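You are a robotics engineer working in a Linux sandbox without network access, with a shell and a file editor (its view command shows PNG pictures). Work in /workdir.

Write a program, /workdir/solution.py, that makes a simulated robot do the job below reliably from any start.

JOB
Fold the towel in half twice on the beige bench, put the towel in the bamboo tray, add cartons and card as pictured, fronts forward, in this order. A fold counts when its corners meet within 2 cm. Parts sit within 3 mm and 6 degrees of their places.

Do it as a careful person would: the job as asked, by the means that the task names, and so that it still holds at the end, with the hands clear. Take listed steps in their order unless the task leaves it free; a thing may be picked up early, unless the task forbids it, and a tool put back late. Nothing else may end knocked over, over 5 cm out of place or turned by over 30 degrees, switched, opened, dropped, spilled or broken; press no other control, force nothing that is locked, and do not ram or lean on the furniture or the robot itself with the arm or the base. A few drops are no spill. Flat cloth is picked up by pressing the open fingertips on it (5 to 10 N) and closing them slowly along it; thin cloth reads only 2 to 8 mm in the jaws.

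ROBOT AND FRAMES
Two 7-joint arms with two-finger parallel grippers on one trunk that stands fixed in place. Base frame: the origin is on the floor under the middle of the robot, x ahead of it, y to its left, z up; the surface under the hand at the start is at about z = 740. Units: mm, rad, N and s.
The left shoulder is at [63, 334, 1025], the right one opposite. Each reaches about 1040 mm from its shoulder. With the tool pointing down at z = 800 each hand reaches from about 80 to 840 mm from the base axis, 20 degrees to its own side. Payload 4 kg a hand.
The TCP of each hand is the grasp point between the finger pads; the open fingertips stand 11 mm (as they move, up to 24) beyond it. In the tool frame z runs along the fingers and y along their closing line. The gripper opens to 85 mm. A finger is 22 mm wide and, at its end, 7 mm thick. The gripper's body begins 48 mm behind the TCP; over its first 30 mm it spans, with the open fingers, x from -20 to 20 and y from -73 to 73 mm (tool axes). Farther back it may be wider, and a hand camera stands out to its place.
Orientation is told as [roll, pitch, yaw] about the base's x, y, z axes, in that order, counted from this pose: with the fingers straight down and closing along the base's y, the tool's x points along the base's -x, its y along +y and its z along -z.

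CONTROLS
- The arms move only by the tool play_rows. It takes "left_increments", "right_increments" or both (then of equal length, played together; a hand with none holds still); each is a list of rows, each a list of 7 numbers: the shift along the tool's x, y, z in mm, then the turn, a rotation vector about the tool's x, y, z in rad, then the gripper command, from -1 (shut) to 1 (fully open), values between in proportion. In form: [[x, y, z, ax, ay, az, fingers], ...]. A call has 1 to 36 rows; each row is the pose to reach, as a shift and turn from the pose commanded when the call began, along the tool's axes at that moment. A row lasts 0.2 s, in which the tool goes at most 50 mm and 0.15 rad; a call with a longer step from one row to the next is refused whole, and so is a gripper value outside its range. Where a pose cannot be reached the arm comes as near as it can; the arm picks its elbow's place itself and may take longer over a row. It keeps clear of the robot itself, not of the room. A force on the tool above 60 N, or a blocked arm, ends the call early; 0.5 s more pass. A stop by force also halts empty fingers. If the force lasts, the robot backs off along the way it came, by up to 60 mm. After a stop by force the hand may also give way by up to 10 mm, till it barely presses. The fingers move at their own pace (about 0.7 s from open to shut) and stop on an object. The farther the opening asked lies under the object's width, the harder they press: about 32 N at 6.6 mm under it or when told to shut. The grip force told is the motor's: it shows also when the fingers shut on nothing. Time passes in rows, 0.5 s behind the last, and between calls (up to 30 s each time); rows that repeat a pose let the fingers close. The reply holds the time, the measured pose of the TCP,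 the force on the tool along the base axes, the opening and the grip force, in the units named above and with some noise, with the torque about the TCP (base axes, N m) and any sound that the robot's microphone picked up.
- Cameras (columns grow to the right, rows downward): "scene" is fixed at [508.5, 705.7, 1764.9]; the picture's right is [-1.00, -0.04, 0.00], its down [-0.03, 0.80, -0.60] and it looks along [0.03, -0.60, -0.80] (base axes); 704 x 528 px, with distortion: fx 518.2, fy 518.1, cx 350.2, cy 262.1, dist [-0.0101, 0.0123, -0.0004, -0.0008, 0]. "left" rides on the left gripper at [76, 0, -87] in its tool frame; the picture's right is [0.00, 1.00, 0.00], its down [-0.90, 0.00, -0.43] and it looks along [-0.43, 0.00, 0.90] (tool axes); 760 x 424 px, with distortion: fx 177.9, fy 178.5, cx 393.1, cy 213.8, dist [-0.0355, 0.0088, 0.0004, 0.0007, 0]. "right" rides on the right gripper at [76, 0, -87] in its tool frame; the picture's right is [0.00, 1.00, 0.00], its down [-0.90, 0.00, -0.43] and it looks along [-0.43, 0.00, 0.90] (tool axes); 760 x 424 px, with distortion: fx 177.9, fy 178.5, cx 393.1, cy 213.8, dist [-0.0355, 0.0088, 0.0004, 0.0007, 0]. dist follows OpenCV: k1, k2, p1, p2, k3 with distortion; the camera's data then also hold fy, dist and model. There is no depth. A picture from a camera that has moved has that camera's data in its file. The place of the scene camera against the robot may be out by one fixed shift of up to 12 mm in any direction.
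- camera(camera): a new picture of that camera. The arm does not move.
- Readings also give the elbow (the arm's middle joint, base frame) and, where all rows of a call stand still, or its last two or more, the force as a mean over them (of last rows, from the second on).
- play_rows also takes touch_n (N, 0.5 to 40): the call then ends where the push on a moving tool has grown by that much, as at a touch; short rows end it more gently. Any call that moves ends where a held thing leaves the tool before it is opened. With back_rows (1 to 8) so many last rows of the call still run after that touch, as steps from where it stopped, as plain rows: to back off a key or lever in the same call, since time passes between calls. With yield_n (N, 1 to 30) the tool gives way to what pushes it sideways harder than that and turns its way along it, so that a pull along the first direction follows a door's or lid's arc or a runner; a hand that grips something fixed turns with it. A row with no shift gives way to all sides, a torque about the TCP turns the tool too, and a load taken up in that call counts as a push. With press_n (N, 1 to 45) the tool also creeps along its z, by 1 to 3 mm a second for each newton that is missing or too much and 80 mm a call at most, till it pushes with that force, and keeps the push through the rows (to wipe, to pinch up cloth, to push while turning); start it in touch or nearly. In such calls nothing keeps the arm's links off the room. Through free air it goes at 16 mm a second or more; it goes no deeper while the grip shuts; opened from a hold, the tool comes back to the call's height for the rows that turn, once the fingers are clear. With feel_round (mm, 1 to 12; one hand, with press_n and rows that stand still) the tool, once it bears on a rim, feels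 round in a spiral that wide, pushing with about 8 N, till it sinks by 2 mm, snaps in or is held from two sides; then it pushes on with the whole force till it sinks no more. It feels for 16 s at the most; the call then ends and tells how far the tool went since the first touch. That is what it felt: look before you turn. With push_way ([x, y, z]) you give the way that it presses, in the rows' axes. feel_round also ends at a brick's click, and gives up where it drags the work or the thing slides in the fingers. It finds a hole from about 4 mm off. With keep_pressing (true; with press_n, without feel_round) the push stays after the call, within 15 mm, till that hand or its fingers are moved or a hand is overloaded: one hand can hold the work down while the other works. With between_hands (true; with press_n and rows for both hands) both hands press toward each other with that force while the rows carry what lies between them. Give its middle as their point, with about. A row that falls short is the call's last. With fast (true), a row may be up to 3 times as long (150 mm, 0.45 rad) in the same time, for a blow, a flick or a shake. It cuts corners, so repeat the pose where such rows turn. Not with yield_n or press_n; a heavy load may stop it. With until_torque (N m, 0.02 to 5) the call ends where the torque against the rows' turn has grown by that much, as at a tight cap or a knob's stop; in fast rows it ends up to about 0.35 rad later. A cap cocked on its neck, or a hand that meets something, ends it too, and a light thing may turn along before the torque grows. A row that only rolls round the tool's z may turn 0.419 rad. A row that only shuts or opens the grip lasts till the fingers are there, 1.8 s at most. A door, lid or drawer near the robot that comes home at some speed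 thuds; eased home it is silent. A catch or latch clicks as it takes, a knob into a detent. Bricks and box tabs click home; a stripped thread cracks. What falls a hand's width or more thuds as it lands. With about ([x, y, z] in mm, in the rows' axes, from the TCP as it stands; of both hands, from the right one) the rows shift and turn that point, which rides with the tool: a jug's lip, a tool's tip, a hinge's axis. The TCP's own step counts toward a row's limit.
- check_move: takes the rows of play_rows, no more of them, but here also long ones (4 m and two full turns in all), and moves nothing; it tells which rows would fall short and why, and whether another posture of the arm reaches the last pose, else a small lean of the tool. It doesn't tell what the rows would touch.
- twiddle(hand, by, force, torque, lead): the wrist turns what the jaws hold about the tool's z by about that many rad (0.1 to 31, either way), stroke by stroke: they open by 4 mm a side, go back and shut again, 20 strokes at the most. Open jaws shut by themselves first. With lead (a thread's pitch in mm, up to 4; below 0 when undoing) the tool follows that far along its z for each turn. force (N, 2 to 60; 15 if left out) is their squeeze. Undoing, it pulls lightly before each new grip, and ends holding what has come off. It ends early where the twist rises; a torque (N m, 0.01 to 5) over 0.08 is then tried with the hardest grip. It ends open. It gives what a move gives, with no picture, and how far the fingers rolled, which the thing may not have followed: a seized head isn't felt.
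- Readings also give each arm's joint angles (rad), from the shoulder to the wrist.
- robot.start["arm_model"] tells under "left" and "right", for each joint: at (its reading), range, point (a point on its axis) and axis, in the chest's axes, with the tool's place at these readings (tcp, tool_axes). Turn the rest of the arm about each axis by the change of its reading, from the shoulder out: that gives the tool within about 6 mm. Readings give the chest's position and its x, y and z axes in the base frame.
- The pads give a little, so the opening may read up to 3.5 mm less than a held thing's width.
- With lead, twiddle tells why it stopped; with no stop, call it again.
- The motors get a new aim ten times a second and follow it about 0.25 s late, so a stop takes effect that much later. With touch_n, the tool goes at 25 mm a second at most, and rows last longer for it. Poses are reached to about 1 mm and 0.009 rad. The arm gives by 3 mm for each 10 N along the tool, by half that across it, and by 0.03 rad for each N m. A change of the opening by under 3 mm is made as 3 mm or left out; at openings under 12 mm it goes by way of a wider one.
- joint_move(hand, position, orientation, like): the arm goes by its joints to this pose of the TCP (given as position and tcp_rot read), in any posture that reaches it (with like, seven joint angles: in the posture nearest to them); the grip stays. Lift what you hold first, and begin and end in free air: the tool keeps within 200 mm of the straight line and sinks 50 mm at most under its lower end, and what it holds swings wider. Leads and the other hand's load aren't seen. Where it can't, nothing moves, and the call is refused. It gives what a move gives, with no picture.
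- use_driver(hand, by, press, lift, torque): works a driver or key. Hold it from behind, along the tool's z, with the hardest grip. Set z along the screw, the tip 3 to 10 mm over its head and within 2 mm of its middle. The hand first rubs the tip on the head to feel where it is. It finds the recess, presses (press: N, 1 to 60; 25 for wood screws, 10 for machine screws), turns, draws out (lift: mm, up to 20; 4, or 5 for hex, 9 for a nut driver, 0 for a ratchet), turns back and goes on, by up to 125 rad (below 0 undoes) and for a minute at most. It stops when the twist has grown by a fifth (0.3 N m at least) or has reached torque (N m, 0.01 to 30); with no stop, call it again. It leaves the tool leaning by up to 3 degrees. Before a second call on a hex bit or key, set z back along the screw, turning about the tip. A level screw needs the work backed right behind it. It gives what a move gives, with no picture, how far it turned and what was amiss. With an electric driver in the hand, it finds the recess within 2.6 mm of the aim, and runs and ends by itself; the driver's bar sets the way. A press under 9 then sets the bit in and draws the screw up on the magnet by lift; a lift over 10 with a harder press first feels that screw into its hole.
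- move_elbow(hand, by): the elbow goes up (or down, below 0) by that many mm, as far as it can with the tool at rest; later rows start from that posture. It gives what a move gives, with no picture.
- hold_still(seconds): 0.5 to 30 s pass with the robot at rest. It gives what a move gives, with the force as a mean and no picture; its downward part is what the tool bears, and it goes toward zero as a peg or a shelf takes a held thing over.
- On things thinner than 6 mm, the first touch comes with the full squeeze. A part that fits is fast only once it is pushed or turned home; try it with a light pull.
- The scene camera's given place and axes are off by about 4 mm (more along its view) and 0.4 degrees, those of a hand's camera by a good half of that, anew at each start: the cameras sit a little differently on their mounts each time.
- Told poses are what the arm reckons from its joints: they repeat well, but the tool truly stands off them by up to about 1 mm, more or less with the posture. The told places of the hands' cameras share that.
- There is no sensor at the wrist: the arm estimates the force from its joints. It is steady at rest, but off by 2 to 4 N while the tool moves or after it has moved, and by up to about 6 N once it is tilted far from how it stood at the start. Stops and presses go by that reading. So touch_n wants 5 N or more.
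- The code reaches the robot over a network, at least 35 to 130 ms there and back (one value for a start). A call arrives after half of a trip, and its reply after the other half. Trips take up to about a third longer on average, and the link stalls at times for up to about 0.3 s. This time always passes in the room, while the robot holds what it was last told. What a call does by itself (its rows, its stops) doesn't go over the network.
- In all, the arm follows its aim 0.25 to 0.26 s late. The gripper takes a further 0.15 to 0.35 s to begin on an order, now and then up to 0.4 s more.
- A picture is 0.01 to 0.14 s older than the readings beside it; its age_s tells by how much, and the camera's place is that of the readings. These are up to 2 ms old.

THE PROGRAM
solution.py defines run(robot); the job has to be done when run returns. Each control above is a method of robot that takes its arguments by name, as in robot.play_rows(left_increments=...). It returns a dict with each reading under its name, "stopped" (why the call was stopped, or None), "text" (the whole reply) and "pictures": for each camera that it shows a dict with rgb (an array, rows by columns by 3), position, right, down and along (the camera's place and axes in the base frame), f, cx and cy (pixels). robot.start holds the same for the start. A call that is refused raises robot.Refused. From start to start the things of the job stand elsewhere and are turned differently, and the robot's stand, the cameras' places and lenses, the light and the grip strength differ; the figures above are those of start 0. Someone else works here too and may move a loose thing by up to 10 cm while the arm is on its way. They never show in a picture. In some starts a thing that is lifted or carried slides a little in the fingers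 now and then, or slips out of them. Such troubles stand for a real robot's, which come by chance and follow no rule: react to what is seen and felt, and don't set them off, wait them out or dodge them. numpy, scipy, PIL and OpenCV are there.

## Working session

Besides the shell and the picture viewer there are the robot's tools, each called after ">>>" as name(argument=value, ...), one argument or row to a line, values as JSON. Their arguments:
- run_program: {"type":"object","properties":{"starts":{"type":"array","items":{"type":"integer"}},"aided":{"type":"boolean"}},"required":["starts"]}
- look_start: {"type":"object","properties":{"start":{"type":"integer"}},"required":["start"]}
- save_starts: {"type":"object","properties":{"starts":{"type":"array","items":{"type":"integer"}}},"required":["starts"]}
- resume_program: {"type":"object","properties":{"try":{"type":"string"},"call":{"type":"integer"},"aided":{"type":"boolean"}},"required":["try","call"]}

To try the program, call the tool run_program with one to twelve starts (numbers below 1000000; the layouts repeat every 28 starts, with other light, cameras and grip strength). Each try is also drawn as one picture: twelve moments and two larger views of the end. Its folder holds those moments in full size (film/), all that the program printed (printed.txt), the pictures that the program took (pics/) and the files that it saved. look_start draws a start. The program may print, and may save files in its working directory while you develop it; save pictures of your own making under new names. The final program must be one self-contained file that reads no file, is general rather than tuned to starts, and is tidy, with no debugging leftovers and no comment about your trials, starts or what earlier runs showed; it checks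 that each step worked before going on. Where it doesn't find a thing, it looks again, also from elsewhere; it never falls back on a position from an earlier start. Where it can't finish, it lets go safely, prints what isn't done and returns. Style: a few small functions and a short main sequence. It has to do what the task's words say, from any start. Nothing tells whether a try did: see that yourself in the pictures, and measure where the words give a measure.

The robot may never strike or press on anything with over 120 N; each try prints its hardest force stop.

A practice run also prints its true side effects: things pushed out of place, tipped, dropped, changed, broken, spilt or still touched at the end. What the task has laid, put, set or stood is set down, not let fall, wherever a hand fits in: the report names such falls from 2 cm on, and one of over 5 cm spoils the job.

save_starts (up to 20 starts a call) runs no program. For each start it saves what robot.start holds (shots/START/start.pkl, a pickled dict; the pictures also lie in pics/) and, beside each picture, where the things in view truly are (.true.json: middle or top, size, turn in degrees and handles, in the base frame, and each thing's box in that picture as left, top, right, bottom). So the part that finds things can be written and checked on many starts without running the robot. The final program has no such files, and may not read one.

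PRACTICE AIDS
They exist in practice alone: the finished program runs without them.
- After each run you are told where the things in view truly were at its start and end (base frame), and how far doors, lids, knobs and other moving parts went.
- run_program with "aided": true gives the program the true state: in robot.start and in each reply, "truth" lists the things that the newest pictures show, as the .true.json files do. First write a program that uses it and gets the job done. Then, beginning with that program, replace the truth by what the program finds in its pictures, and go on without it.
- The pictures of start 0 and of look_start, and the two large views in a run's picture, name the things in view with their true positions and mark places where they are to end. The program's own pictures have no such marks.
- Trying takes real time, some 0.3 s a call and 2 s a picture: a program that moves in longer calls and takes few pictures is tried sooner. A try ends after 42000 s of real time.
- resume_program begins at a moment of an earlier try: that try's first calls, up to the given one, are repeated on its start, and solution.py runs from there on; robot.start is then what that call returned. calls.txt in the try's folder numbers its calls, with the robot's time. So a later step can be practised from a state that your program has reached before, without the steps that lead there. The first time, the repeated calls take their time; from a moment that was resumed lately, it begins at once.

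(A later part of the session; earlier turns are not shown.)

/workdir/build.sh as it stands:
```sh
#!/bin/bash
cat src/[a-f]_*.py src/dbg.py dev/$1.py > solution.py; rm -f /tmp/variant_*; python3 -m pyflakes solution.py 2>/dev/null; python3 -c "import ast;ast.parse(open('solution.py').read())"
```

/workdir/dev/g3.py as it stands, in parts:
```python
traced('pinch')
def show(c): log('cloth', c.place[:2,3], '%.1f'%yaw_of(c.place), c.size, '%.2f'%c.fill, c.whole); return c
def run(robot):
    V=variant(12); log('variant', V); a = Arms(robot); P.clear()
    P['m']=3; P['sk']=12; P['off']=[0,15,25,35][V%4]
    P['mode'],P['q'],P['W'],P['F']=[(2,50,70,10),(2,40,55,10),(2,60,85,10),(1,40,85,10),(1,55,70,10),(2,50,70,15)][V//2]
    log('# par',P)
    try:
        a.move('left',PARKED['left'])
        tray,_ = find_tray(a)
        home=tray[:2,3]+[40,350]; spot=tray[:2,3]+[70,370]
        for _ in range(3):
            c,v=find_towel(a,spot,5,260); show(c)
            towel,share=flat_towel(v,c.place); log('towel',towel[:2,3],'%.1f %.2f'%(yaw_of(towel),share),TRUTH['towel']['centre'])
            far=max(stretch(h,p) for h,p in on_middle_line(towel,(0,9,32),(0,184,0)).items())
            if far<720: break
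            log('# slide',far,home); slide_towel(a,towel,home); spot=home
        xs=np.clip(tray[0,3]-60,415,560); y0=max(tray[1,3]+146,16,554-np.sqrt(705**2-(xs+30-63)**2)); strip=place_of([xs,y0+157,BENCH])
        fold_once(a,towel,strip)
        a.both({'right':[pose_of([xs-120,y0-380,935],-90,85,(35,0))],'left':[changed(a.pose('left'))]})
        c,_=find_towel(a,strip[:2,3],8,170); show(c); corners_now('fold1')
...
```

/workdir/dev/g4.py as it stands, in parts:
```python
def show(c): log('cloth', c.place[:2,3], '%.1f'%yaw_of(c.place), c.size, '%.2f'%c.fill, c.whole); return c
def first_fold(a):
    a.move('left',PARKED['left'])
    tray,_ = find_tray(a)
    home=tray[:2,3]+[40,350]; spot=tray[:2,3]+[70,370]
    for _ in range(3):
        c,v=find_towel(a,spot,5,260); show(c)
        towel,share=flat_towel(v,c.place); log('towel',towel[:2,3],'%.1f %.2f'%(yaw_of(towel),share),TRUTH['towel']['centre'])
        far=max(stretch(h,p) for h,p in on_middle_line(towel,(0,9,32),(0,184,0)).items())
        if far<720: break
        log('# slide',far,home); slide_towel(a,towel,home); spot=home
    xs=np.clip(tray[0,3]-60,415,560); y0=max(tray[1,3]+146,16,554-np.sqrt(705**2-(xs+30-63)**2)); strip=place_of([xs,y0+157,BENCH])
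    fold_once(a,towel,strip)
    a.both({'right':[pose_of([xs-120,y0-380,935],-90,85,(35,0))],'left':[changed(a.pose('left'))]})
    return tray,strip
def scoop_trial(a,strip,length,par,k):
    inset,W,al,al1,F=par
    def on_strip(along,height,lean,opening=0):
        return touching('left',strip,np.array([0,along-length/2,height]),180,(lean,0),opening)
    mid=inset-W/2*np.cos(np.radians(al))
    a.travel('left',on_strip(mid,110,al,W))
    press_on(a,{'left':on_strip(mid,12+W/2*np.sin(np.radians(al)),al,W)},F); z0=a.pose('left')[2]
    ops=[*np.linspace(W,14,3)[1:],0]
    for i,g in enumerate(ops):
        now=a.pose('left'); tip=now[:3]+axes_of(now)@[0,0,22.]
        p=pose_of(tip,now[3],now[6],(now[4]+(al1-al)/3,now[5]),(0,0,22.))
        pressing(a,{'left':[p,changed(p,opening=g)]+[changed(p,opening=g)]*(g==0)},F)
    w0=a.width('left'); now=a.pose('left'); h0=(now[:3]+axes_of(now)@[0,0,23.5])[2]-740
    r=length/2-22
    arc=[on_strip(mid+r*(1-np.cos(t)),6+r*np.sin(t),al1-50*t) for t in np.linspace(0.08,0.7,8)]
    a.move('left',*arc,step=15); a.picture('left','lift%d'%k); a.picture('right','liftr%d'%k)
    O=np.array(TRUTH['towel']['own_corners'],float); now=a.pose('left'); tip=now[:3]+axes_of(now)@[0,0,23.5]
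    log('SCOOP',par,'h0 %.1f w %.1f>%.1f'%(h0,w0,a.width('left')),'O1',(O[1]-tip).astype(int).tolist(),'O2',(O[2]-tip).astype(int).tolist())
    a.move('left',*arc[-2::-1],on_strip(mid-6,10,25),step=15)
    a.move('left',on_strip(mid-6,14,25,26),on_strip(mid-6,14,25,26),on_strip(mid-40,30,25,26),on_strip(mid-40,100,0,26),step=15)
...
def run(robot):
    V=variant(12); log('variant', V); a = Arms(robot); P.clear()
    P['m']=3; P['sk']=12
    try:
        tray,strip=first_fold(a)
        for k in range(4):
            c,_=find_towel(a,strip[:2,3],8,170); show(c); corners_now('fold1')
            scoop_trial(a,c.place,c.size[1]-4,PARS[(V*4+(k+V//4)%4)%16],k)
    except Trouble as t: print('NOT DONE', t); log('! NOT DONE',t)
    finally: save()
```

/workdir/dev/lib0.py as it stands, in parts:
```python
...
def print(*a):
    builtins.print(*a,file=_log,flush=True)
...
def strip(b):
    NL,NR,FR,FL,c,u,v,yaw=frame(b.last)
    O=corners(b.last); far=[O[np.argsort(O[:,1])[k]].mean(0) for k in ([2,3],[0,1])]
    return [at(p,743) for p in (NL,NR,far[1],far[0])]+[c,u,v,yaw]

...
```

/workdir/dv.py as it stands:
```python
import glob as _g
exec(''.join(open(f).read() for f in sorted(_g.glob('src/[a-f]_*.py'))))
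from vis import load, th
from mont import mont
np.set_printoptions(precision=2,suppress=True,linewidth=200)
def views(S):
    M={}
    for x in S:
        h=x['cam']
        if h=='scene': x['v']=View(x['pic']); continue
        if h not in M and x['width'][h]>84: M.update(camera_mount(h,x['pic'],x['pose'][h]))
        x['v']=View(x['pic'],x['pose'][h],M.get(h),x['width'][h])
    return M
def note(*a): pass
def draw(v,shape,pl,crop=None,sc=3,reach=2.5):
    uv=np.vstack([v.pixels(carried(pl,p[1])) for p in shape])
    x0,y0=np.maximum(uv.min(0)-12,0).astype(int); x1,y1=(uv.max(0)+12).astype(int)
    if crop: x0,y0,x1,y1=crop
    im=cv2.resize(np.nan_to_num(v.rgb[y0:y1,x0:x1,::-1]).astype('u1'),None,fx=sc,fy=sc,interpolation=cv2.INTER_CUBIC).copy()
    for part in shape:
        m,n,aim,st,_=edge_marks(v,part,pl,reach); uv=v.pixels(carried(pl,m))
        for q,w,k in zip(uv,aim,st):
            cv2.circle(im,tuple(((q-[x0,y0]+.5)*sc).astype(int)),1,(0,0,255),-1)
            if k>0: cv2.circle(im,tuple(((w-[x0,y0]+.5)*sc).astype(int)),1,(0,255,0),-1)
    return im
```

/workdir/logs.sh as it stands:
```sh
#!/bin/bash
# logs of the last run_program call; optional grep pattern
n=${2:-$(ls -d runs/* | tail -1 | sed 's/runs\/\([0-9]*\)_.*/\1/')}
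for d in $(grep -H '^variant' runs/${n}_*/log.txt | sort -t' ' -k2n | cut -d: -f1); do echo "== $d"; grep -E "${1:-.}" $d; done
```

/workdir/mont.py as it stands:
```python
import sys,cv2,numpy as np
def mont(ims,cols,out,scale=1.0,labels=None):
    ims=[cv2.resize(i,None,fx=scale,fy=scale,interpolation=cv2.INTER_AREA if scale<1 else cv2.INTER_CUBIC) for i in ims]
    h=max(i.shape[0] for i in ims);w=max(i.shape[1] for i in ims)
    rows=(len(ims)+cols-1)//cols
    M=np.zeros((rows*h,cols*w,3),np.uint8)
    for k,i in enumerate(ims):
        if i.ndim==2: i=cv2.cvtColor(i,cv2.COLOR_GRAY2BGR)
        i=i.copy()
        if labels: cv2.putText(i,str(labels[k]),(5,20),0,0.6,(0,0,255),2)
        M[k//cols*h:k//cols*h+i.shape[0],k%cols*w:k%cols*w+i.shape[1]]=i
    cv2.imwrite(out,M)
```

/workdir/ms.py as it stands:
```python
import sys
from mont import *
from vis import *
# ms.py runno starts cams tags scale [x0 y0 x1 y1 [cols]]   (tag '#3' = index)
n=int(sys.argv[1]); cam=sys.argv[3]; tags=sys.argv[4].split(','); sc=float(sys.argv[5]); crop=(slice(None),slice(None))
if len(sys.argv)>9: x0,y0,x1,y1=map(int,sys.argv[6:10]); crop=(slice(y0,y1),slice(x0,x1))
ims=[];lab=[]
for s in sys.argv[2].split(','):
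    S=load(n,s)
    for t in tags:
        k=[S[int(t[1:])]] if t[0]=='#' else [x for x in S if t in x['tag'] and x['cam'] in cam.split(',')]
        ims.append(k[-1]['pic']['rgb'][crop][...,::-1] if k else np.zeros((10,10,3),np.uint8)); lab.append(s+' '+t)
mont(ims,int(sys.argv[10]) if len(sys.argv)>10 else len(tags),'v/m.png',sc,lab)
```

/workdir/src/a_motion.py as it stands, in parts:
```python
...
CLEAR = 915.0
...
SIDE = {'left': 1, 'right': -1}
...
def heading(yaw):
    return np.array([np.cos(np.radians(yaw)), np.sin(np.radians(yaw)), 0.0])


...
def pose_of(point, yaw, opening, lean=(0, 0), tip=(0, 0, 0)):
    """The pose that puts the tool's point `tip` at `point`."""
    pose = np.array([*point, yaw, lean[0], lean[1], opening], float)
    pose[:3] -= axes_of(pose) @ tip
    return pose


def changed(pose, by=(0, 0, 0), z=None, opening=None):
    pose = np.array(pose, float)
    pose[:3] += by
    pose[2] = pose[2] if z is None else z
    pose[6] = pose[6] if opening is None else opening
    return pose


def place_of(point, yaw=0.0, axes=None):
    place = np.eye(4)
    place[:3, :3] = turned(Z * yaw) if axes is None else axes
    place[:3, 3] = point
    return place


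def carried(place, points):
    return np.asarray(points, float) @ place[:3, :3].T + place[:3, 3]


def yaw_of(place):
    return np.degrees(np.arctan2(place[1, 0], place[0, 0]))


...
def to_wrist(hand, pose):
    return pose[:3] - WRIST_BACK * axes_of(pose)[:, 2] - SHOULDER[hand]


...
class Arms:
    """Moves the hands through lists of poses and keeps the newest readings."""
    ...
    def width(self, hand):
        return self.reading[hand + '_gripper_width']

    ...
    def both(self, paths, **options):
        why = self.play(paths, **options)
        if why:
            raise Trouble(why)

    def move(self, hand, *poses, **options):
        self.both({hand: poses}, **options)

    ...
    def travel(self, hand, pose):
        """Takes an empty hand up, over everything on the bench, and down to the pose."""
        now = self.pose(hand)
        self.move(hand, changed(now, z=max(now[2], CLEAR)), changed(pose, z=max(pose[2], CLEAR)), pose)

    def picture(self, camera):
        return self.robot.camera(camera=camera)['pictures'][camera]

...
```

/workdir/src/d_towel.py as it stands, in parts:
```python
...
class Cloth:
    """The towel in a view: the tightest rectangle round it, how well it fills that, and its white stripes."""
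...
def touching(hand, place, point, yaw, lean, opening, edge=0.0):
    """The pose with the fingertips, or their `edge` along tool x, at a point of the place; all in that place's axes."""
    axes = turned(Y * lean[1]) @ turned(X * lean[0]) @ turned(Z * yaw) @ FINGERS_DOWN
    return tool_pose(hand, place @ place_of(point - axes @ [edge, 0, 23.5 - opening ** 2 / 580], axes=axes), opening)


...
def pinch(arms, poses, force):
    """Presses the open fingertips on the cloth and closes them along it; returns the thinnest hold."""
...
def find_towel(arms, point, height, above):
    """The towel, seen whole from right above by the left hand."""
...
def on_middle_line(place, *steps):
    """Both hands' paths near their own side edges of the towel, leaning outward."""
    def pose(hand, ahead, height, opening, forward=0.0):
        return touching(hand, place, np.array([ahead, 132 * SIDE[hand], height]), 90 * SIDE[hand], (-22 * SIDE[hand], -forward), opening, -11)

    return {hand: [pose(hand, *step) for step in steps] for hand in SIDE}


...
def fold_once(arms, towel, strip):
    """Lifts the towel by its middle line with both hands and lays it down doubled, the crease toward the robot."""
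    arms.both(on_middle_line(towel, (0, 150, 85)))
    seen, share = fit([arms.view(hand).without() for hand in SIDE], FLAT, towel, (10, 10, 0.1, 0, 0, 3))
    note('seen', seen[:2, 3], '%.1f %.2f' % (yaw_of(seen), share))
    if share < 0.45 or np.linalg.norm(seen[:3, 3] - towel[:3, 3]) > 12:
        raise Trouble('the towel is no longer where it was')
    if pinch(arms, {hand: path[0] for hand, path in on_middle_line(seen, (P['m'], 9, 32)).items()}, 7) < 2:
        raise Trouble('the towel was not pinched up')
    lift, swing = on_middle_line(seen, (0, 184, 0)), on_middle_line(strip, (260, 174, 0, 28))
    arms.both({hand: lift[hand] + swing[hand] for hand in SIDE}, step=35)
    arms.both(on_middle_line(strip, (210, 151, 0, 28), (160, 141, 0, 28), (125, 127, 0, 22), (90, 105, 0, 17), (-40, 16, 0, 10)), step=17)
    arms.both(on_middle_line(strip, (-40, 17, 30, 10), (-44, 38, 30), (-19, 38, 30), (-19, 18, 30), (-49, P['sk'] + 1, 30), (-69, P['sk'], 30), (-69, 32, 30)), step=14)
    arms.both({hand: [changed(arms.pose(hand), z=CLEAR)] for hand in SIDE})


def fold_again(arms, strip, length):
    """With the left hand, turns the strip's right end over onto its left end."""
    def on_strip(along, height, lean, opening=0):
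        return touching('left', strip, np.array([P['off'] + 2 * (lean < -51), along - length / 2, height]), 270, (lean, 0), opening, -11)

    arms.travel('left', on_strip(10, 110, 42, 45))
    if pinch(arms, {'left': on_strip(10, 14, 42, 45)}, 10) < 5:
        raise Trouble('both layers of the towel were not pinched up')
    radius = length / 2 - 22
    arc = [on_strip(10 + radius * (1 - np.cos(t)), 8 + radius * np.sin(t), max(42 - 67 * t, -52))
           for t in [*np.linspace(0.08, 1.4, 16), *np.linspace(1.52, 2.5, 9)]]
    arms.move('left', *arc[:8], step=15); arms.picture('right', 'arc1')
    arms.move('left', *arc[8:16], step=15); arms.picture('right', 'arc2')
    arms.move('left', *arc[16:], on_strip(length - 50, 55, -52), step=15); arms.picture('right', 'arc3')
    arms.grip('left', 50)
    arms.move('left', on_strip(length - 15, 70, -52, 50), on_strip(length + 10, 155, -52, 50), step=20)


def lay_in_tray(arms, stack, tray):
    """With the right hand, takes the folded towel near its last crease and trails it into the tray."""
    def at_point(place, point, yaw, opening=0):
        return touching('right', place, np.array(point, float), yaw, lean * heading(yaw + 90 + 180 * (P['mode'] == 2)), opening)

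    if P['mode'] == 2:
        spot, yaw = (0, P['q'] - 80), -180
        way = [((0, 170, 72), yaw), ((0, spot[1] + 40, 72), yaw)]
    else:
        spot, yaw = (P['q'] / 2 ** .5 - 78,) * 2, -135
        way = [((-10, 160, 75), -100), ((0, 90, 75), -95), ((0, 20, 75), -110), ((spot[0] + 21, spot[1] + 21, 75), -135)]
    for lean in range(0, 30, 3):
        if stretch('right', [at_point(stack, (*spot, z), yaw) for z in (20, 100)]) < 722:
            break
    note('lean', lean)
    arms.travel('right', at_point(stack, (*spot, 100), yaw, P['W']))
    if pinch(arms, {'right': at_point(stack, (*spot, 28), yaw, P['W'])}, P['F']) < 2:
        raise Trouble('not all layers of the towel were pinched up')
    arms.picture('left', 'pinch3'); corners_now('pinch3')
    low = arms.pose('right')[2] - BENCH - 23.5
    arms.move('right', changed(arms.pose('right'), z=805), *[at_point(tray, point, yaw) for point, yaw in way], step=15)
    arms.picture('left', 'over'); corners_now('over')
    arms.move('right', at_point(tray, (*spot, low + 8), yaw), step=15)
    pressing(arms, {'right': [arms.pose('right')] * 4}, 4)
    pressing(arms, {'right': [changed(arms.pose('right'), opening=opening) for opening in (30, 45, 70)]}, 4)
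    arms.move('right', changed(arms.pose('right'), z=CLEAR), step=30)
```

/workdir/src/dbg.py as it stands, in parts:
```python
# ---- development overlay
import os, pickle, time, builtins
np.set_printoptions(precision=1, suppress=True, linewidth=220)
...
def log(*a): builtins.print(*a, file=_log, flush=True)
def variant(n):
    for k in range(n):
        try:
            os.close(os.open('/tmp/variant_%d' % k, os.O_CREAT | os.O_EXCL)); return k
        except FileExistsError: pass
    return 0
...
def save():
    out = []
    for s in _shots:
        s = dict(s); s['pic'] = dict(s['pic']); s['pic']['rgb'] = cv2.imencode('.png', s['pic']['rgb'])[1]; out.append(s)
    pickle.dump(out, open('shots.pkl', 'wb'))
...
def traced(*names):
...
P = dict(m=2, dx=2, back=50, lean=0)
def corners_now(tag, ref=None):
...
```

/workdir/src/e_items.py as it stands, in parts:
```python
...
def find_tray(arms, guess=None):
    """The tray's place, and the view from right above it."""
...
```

```bash
cd /workdir && python3 - <<'EOF'
s=open('src/d_towel.py').read()
old=s[s.index("    arms.both(on_middle_line(strip, (-40, 17, 30, 10)"):s.index("    arms.both({hand: [changed(arms.pose(hand), z=CLEAR)] for hand in SIDE})\n\n\ndef fold_again")]
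new='''    arms.picture('right', 'laid'); corners_now('fold1')
    arms.both(on_middle_line(strip, (-40, 17, 30, 10), (-44, 38, 30)), step=14)
    arms.picture('right', 'open'); corners_now('fold1')
    arms.both(on_middle_line(strip, (-19, 38, 30), (-19, 18, 30)), step=14)
    arms.picture('right', 'down'); corners_now('fold1')
    arms.both(on_middle_line(strip, (-49, P['sk'] + 1, 30), (-69, P['sk'], 30), (-69, 32, 30)), step=14)
    arms.picture('right', 'stroked'); corners_now('fold1')
'''
open('src/d_towel.py','w').write(s.replace(old,new))
s=open('dev/g4.py').read()
s=s.replace("*(g==0)","*int(g==0)").replace("tray[1,3]+146","tray[1,3]+170").replace("find_towel(a,strip[:2,3],8,170)","find_towel(a,strip[:2,3]+[38,0],8,170)")
s=s.replace("    finally: save()","    except Exception: log('! CRASH',traceback.format_exc())\n    finally: save()")
open('dev/g4.py','w').write(s)
s=open('src/dbg.py').read().replace("import os, pickle","import traceback, os, pickle"); open('src/dbg.py','w').write(s)
EOF
./build.sh g4
```

```text
(no output)
```

>>> run_program(
  starts=[15],
  aided=true,
)

```text
start 15: the program ran to its end; ended at 154 s after 84 calls; force stops 0; side effects: none; picture: runs/021_start15/film.png
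truly, at the start (base frame, mm): towel middle [677.0, 185.0, 743.0], its own corners [[532.0, 354.0, 745.0], [508.0, 41.0, 743.0], [825.0, 18.0, 743.0], [847.0, 330.0, 743.0]], 100% lying open; beige bench top [865.0, 20.0, 740.0], turned -90.0 degrees; bamboo tray top [623.0, -202.0, 745.0], turned -90.0 degrees; price card middle [544.0, -380.0, 776.0], turned -177.0 degrees; small cream carton middle [765.0, -378.0, 785.0], turned -124.0 degrees; large wash carton middle [665.0, -380.0, 807.0], turned -45.0 degrees; bamboo tray middle [644.0, -202.0, 755.0], turned -90.0 degrees
truly, at the end (base frame, mm): towel middle [588.0, 178.0, 746.0], its own corners [[660.0, 336.0, 743.0], [658.0, 19.0, 743.0], [658.0, 18.0, 750.0], [667.0, 335.0, 748.0]], 52% lying open; beige bench top [865.0, 20.0, 740.0], turned -90.0 degrees; bamboo tray top [623.0, -202.0, 745.0], turned -90.0 degrees; price card middle [544.0, -380.0, 776.0], turned -177.0 degrees; small cream carton middle [765.0, -378.0, 785.0], turned -124.0 degrees; large wash carton middle [665.0, -380.0, 807.0], turned -45.0 degrees; price card rest middle [544.0, -380.0, 751.0], turned -177.0 degrees; bamboo tray middle [644.0, -202.0, 755.0], turned -90.0 degrees
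NOT DONE stopped in row 7 (left hand): the held thing left the tool; the commanded pose is now the measured one
```

```bash
cd /workdir && ./logs.sh 'GAP|SCOOP|!|Error|cloth'; python3 ms.py 21 15 right,left laid,open,down,stroked,lift0,lift1,lift2,lift3 1 180 0 600 424 4
```

```text
== runs/021_start15/log.txt
cloth [678.8 183.9] -3.7 [323.5 321. ] 0.98 True
GAP1 top-bottom right [7, 0, 7] left [7, -1, 5] at [662, 401, 743] top 765.0
GAP1 top-bottom right [7, 0, 6] left [7, -1, 5] at [661, 401, 743] top 763.0
GAP1 top-bottom right [7, 0, 6] left [7, -1, 5] at [661, 401, 743] top 758.0
GAP1 top-bottom right [7, 0, 6] left [7, -1, 5] at [660, 401, 743] top 757.0
cloth [592.9 239.4] 0.3 [168.3 323.6] 0.95 True
GAP1 top-bottom right [7, 0, 6] left [7, -1, 5] at [660, 401, 743] top 757.0
SCOOP (15, 30, 20, 0, 8) h0 7.9 w 4.0>2.9 O1 [64, -45, -86] O2 [69, -17, -5]
cloth [590.8 221.3] 0.3 [164.2 328. ] 0.96 True
GAP1 top-bottom right [4, -1, 7] left [7, -1, 5] at [661, 383, 743] top 757.0
SCOOP (20, 30, 20, 0, 8) h0 6.1 w 3.6>3.1 O1 [66, -45, -89] O2 [72, -13, 0]
cloth [590.2 197.8] 0.0 [164.5 329.5] 0.97 True
GAP1 top-bottom right [3, -1, 7] left [7, -1, 5] at [661, 360, 743] top 757.0
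SCOOP (18, 24, 20, 0, 8) h0 7.6 w 2.9>2.9 O1 [66, -45, -88] O2 [68, -18, -4]
cloth [589.5 181.2] 0.0 [163.  329.5] 0.97 True
GAP1 top-bottom right [2, -1, 6] left [6, -1, 5] at [661, 343, 743] top 757.0
SCOOP (14, 22, 25, 25, 8) h0 3.9 w 2.4>1.2 O1 [67, -36, -90] O2 [51, -31, -48]
! NOT DONE stopped in row 7 (left hand): the held thing left the tool; the commanded pose is now the measured one
```

View /workdir/v/m.png

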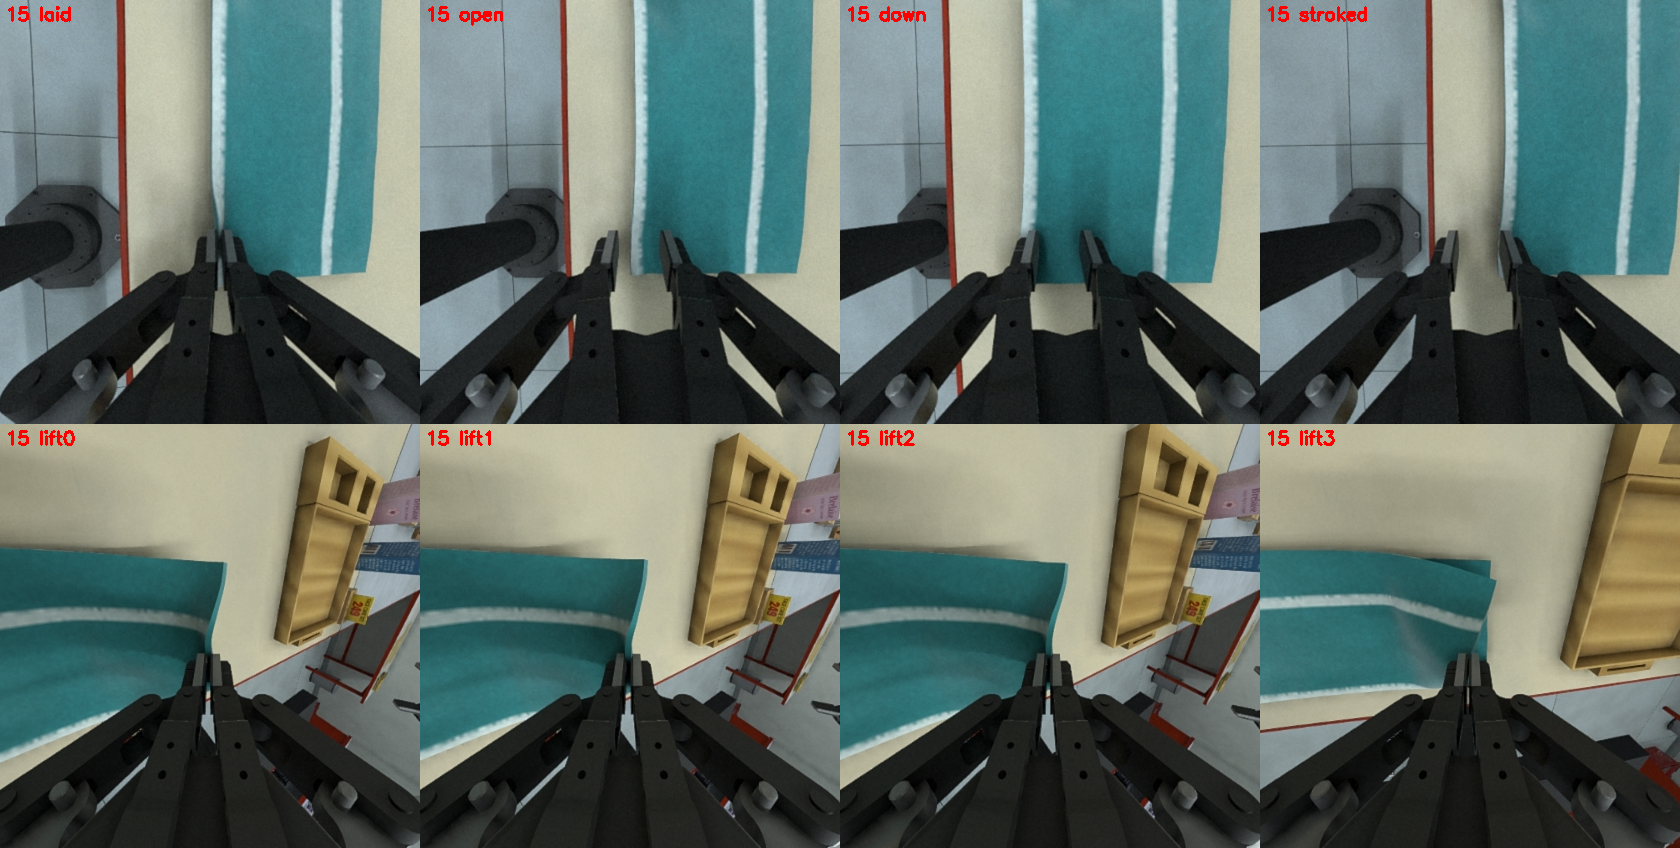

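```bash
cd /workdir && for r in 012 013 014; do echo $r; grep -l "p1" runs/${r}_*/printed.txt | head -2; done; for f in $(grep -l "^close" runs/01[2-5]_*/printed.txt); do grep -E "^variant|^press|^close|^lift|end2|GAP" $f | cut -c1-220 | sed "s|^|$(echo $f | cut -d/ -f2) |" ; done | tail -50
```

```text
012
013
014
```

```bash
cd /workdir && ls runs | cut -c1-3 | uniq -c | tr '\n' ' '; ls runs/015_start18 runs/014_start18 2>/dev/null; grep -l "close" runs/01*/*.txt | head -30
```

```text
      1 003       1 004       1 005       1 006       1 007       4 008       8 009       6 010      12 011      12 012      12 013      12 014      12 015      12 016      12 017      12 018      12 019      12 020       1 021 runs/014_start18:
calls.txt
film
film.png
log.txt
pics
printed.txt
shots.pkl
solution.py
runs/010_start102/log.txt
runs/010_start130/log.txt
runs/010_start158/log.txt
runs/010_start18/log.txt
runs/010_start46/log.txt
runs/010_start74/log.txt
runs/011_start102/log.txt
runs/011_start130/log.txt
runs/011_start158/log.txt
runs/011_start18/log.txt
runs/011_start186/log.txt
runs/011_start214/log.txt
runs/011_start242/log.txt
runs/011_start270/log.txt
runs/011_start298/log.txt
runs/011_start326/log.txt
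runs/011_start46/log.txt
runs/011_start74/log.txt
runs/012_start102/log.txt
runs/012_start130/log.txt
runs/012_start158/log.txt
runs/012_start18/log.txt
runs/012_start186/log.txt
runs/012_start214/log.txt
runs/012_start242/log.txt
runs/012_start270/log.txt
runs/012_start298/log.txt
runs/012_start326/log.txt
runs/012_start46/log.txt
runs/012_start74/log.txt
```

```bash
cd /workdir && for f in $(grep -l "'p1'" runs/*/solution.py | sed 's/solution.py/log.txt/'); do v=$(grep -h ^variant $f | cut -d' ' -f2); if [ "$v" -ge 6 ]; then echo "== $f $v"; grep -E "close|lift|end2" $f | tail -4 | cut -c1-200; fi; done
```

```text
== runs/014_start186/log.txt 9
[12.5] close l p=[514.2,293.0,767.7] e=[0,0,0] F=[-2.0,1.4,8.1] w=5.5 ff=5.7 | r p=[522.4,41.2,769.1] e=[0,0,0] F=[1.6,1.9,6.9] w=5.5 ff=5.8 
[49.2] close l p=[423.8,18.9,767.5] e=[0,0,0] F=[0.1,1.6,8.6] w=8.7 ff=34.0 
[51.0] lift l p=[422.1,44.9,829.2] e=[-1,1,-4] F=[0.0,0.1,-2.2] w=8.7 ff=33.4 
end2 GAP 40 rel [[21, 1, 3], [0, 0, 37], [-15, 8, 14], [25, 8, 8]] top 780.0 sides [158, 156, 156, 150] c [432, 242] open 0.26
== runs/014_start214/log.txt 11
[9.1] close l p=[512.1,292.9,767.4] e=[0,0,0] F=[-0.5,0.3,5.7] w=3.6 ff=41.8 | r p=[526.3,40.8,768.2] e=[0,0,0] F=[-0.2,0.0,6.7] w=3.6 ff=41.8 
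[41.6] close l p=[435.1,7.8,764.3] e=[0,0,0] F=[-1.3,-0.3,8.7] w=0.0 ff=33.3 
[43.4] lift l p=[434.6,35.8,830.2] e=[0,1,-3] F=[-1.4,-0.2,-0.2] w=0.0 ff=33.8 
end2 GAP 318 rel [[-6, 317, 3], [0, 0, 3], [3, -1, 10], [-2, 316, 8]] top 764.0 sides [151, 313, 157, 317] c [434, 172] open 0.51
== runs/014_start298/log.txt 10
[14.1] close l p=[515.2,292.5,768.9] e=[0,0,0] F=[0.1,-0.2,7.0] w=5.1 ff=7.0 | r p=[521.2,40.8,767.5] e=[0,0,0] F=[1.0,0.1,7.5] w=3.8 ff=31.0 
[50.0] close l p=[430.1,15.3,771.1] e=[0,0,0] F=[1.1,2.6,7.4] w=8.0 ff=9.0 
[52.1] lift l p=[430.0,40.1,826.8] e=[0,1,-5] F=[0.9,1.0,-1.4] w=3.5 ff=31.0 
end2 GAP 37 rel [[7, 30, 3], [0, 0, 21], [-8, 16, 15], [-3, 37, 8]] top 769.0 sides [159, 166, 157, 168] c [430, 231] open 0.28
== runs/014_start326/log.txt 8
[13.2] close l p=[515.1,292.2,768.0] e=[0,0,0] F=[1.5,-0.1,6.5] w=5.5 ff=5.5 | r p=[523.1,40.7,767.8] e=[0,0,0] F=[-1.0,1.3,6.9] w=5.2 ff=6.5 
[47.0] close l p=[431.8,47.4,770.3] e=[0,0,0] F=[1.4,-0.8,9.2] w=10.4 ff=27.9 
[48.7] lift l p=[430.3,70.6,827.1] e=[-1,0,-5] F=[1.6,-1.5,-1.9] w=9.6 ff=26.6 
end2 GAP 29 rel [[9, 21, 3], [0, 0, 28], [1, 29, 34], [1, 25, 9]] top 786.0 sides [141, 133, 157, 151] c [424, 265] open 0.24
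== runs/014_start46/log.txt 7
[12.7] close l p=[512.1,293.0,767.3] e=[0,0,0] F=[-0.2,0.5,7.0] w=5.1 ff=7.9 | r p=[526.3,41.1,767.1] e=[0,0,0] F=[-0.2,-1.0,6.6] w=5.4 ff=5.0 
[48.0] close l p=[433.0,21.1,771.9] e=[0,0,0] F=[0.5,-0.1,8.0] w=7.1 ff=9.0 
[50.0] lift l p=[430.5,46.3,827.1] e=[-1,2,-5] F=[1.6,0.1,-2.7] w=5.4 ff=3.3 
end2 GAP 38 rel [[24, 24, 3], [0, 0, 21], [-6, 18, 15], [30, 23, 8]] top 792.0 sides [159, 154, 153, 163] c [432, 236] open 0.27
== runs/014_start74/log.txt 6
[13.4] close l p=[514.7,292.7,769.1] e=[0,0,0] F=[-1.0,-1.7,7.0] w=4.0 ff=29.8 | r p=[521.9,40.5,768.2] e=[0,0,0] F=[-0.2,0.7,6.7] w=5.0 ff=6.3 
[47.0] close l p=[430.7,23.6,768.2] e=[0,0,0] F=[-0.9,0.4,8.8] w=7.6 ff=19.2 
[49.5] lift l p=[427.9,48.5,828.9] e=[-1,1,-4] F=[-1.3,-0.6,-0.4] w=6.8 ff=16.4 
end2 GAP 34 rel [[21, -13, 3], [0, 0, 22], [-7, 7, 14], [10, -6, 8]] top 792.0 sides [160, 143, 157, 144] c [432, 235] open 0.26
```

```bash
cd /workdir && python3 ms.py 14 74,46,298 left p1,p2,lay2,end2 0.9 160 0 620 424 4
```

```text
(no output)
```

View /workdir/v/m.png

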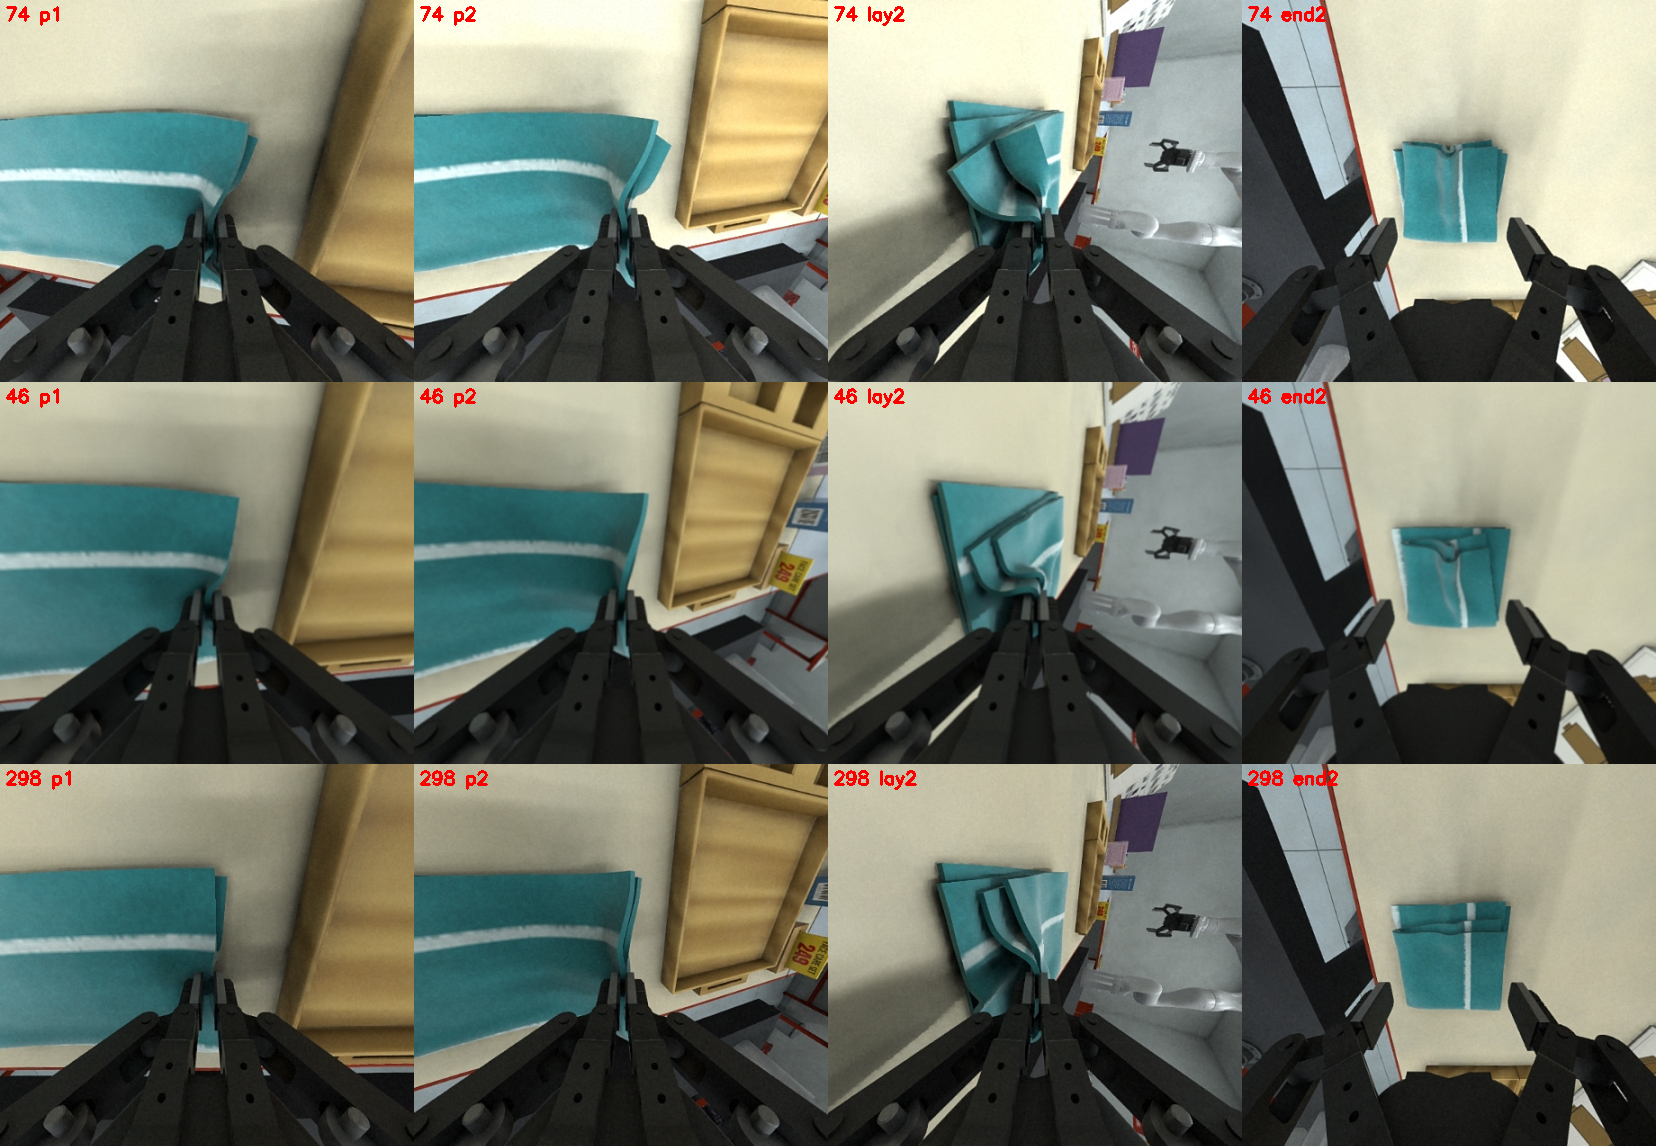

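```bash
cd /workdir && python3 - <<'EOF'
s=open('src/d_towel.py').read()
open('dev/d_towel_v3.py','w').write(s)
a=s.index("def fold_again"); b=s.index("def lay_in_tray")
s=s[:a]+'''def fold_again(arms, strip, length):
    """With the left hand, turns the strip's right end over onto its left end."""
    def on_strip(along, height, lean, opening=0):
        return touching('left', strip, np.array([P['off'], along - length / 2, height]), 180, (lean, 0), opening)

    W, al = P['W2'], P['al']
    mid = P['a'] - W / 2
    arms.travel('left', on_strip(mid, 110, al, W))
    pinch(arms, {'left': on_strip(mid, 15, al, W)}, P['F2'])
    radius = (length - P['back'] - mid) / 2
    arc = [on_strip(mid + radius * (1 - np.cos(t)), 8 + (P['h'] - 8) * t / np.pi + (radius - 12) * np.sin(t), al + (P['be'] - al) * min(1, t / 2.2))
           for t in np.linspace(0, np.pi, 31)[1:]]
    arms.move('left', *arc[:6], step=15); arms.picture('left', 'arc1'); corners_now('arc1'); note('w', arms.width('left'))
    arms.move('left', *arc[6:22], step=15); arms.picture('left', 'arc2'); arms.picture('right', 'arc2')
    arms.move('left', *arc[22:], step=15); arms.picture('left', 'arc3'); arms.picture('right', 'arc3'); corners_now('arc3')
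    end = length - P['back']
    arms.move('left', on_strip(end + 8, P['h'] + 8, P['be'], 30), on_strip(end + 8, P['h'] + 8, P['be'], 30), on_strip(end + 55, P['h'] + 25, P['be'], 30), on_strip(end + 55, 150, P['be'], 30), step=15)


'''+s[b:]
s=s.replace("lean * heading(yaw + 90 + 180 * (P['mode'] == 2))","lean * heading(yaw - 90 + 180 * (P['mode'] == 2))")
open('src/d_towel.py','w').write(s)
g=open('dev/g4.py').read()
open('dev/g5.py','w').write(g[:g.index('def scoop_trial')]+'''traced('pinch')
def run(robot):
    V=variant(12); log('variant', V); a = Arms(robot); P.clear()
    P.update(m=3,sk=12,off=0,h=28)
    P['a'],P['W2'],P['al'],P['F2']=[(26,34,10,10),(32,40,10,10),(22,30,8,16),(30,44,6,16)][V%4]
    P['be']=[0,-20,-38][V//4]; P['back']=P['a']-3
    P['mode'],P['q'],P['W'],P['F']=[(2,50,70,15),(2,45,60,18),(2,55,80,15)][V%3]
    log('# par',P)
    try:
        tray,strip=first_fold(a)
        c,_=find_towel(a,strip[:2,3]+[38,0],8,170); show(c); corners_now('fold1')
        fold_again(a,c.place,c.size[1]-5)
        c,_=find_towel(a,c.place[:2,3]+[0,75],15,150); show(c); corners_now('fold2')
        a.move('left',pose_of([strip[0,3],max(strip[1,3]+223,420),960],90,85,(-40,0)))
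        lay_in_tray(a,c.place,tray)
        t0=tray; tray,v=find_tray(a,tray); c=show(Cloth(v,20)); corners_now('tray'); log('# in tray',carried(np.linalg.inv(tray),c.place[:3,3])[:2],'%.1f'%(yaw_of(c.place)-yaw_of(tray)),'moved',(tray-t0)[:2,3])
    except Trouble as t: print('NOT DONE', t); log('! NOT DONE',t)
    except Exception: log('! CRASH',traceback.format_exc())
    finally: save()
''')
EOF
./build.sh g5; cat > t_m.py <<'EOF'
exec(open('dv.py').read())
for yaw,mode in ((-180,2),):
    lean=10
    p=touching('right',place_of([600,100,740]),np.array([0,0,20.]),yaw,lean*heading(yaw-90+180*(mode==2)),0)
    print(p, to_wrist('right',p))
    p=touching('right',place_of([600,100,740]),np.array([0,0,20.]),yaw,(10,0),0); print(p,to_wrist('right',p))
EOF
python3 t_m.py
```

```text
[ 595.92  100.    783.14 -180.      0.    -10.      0.  ] [479.09 434.    63.43]
[ 600.     95.92  783.14 -180.     10.      0.      0.  ] [537.   376.09  63.43]
```

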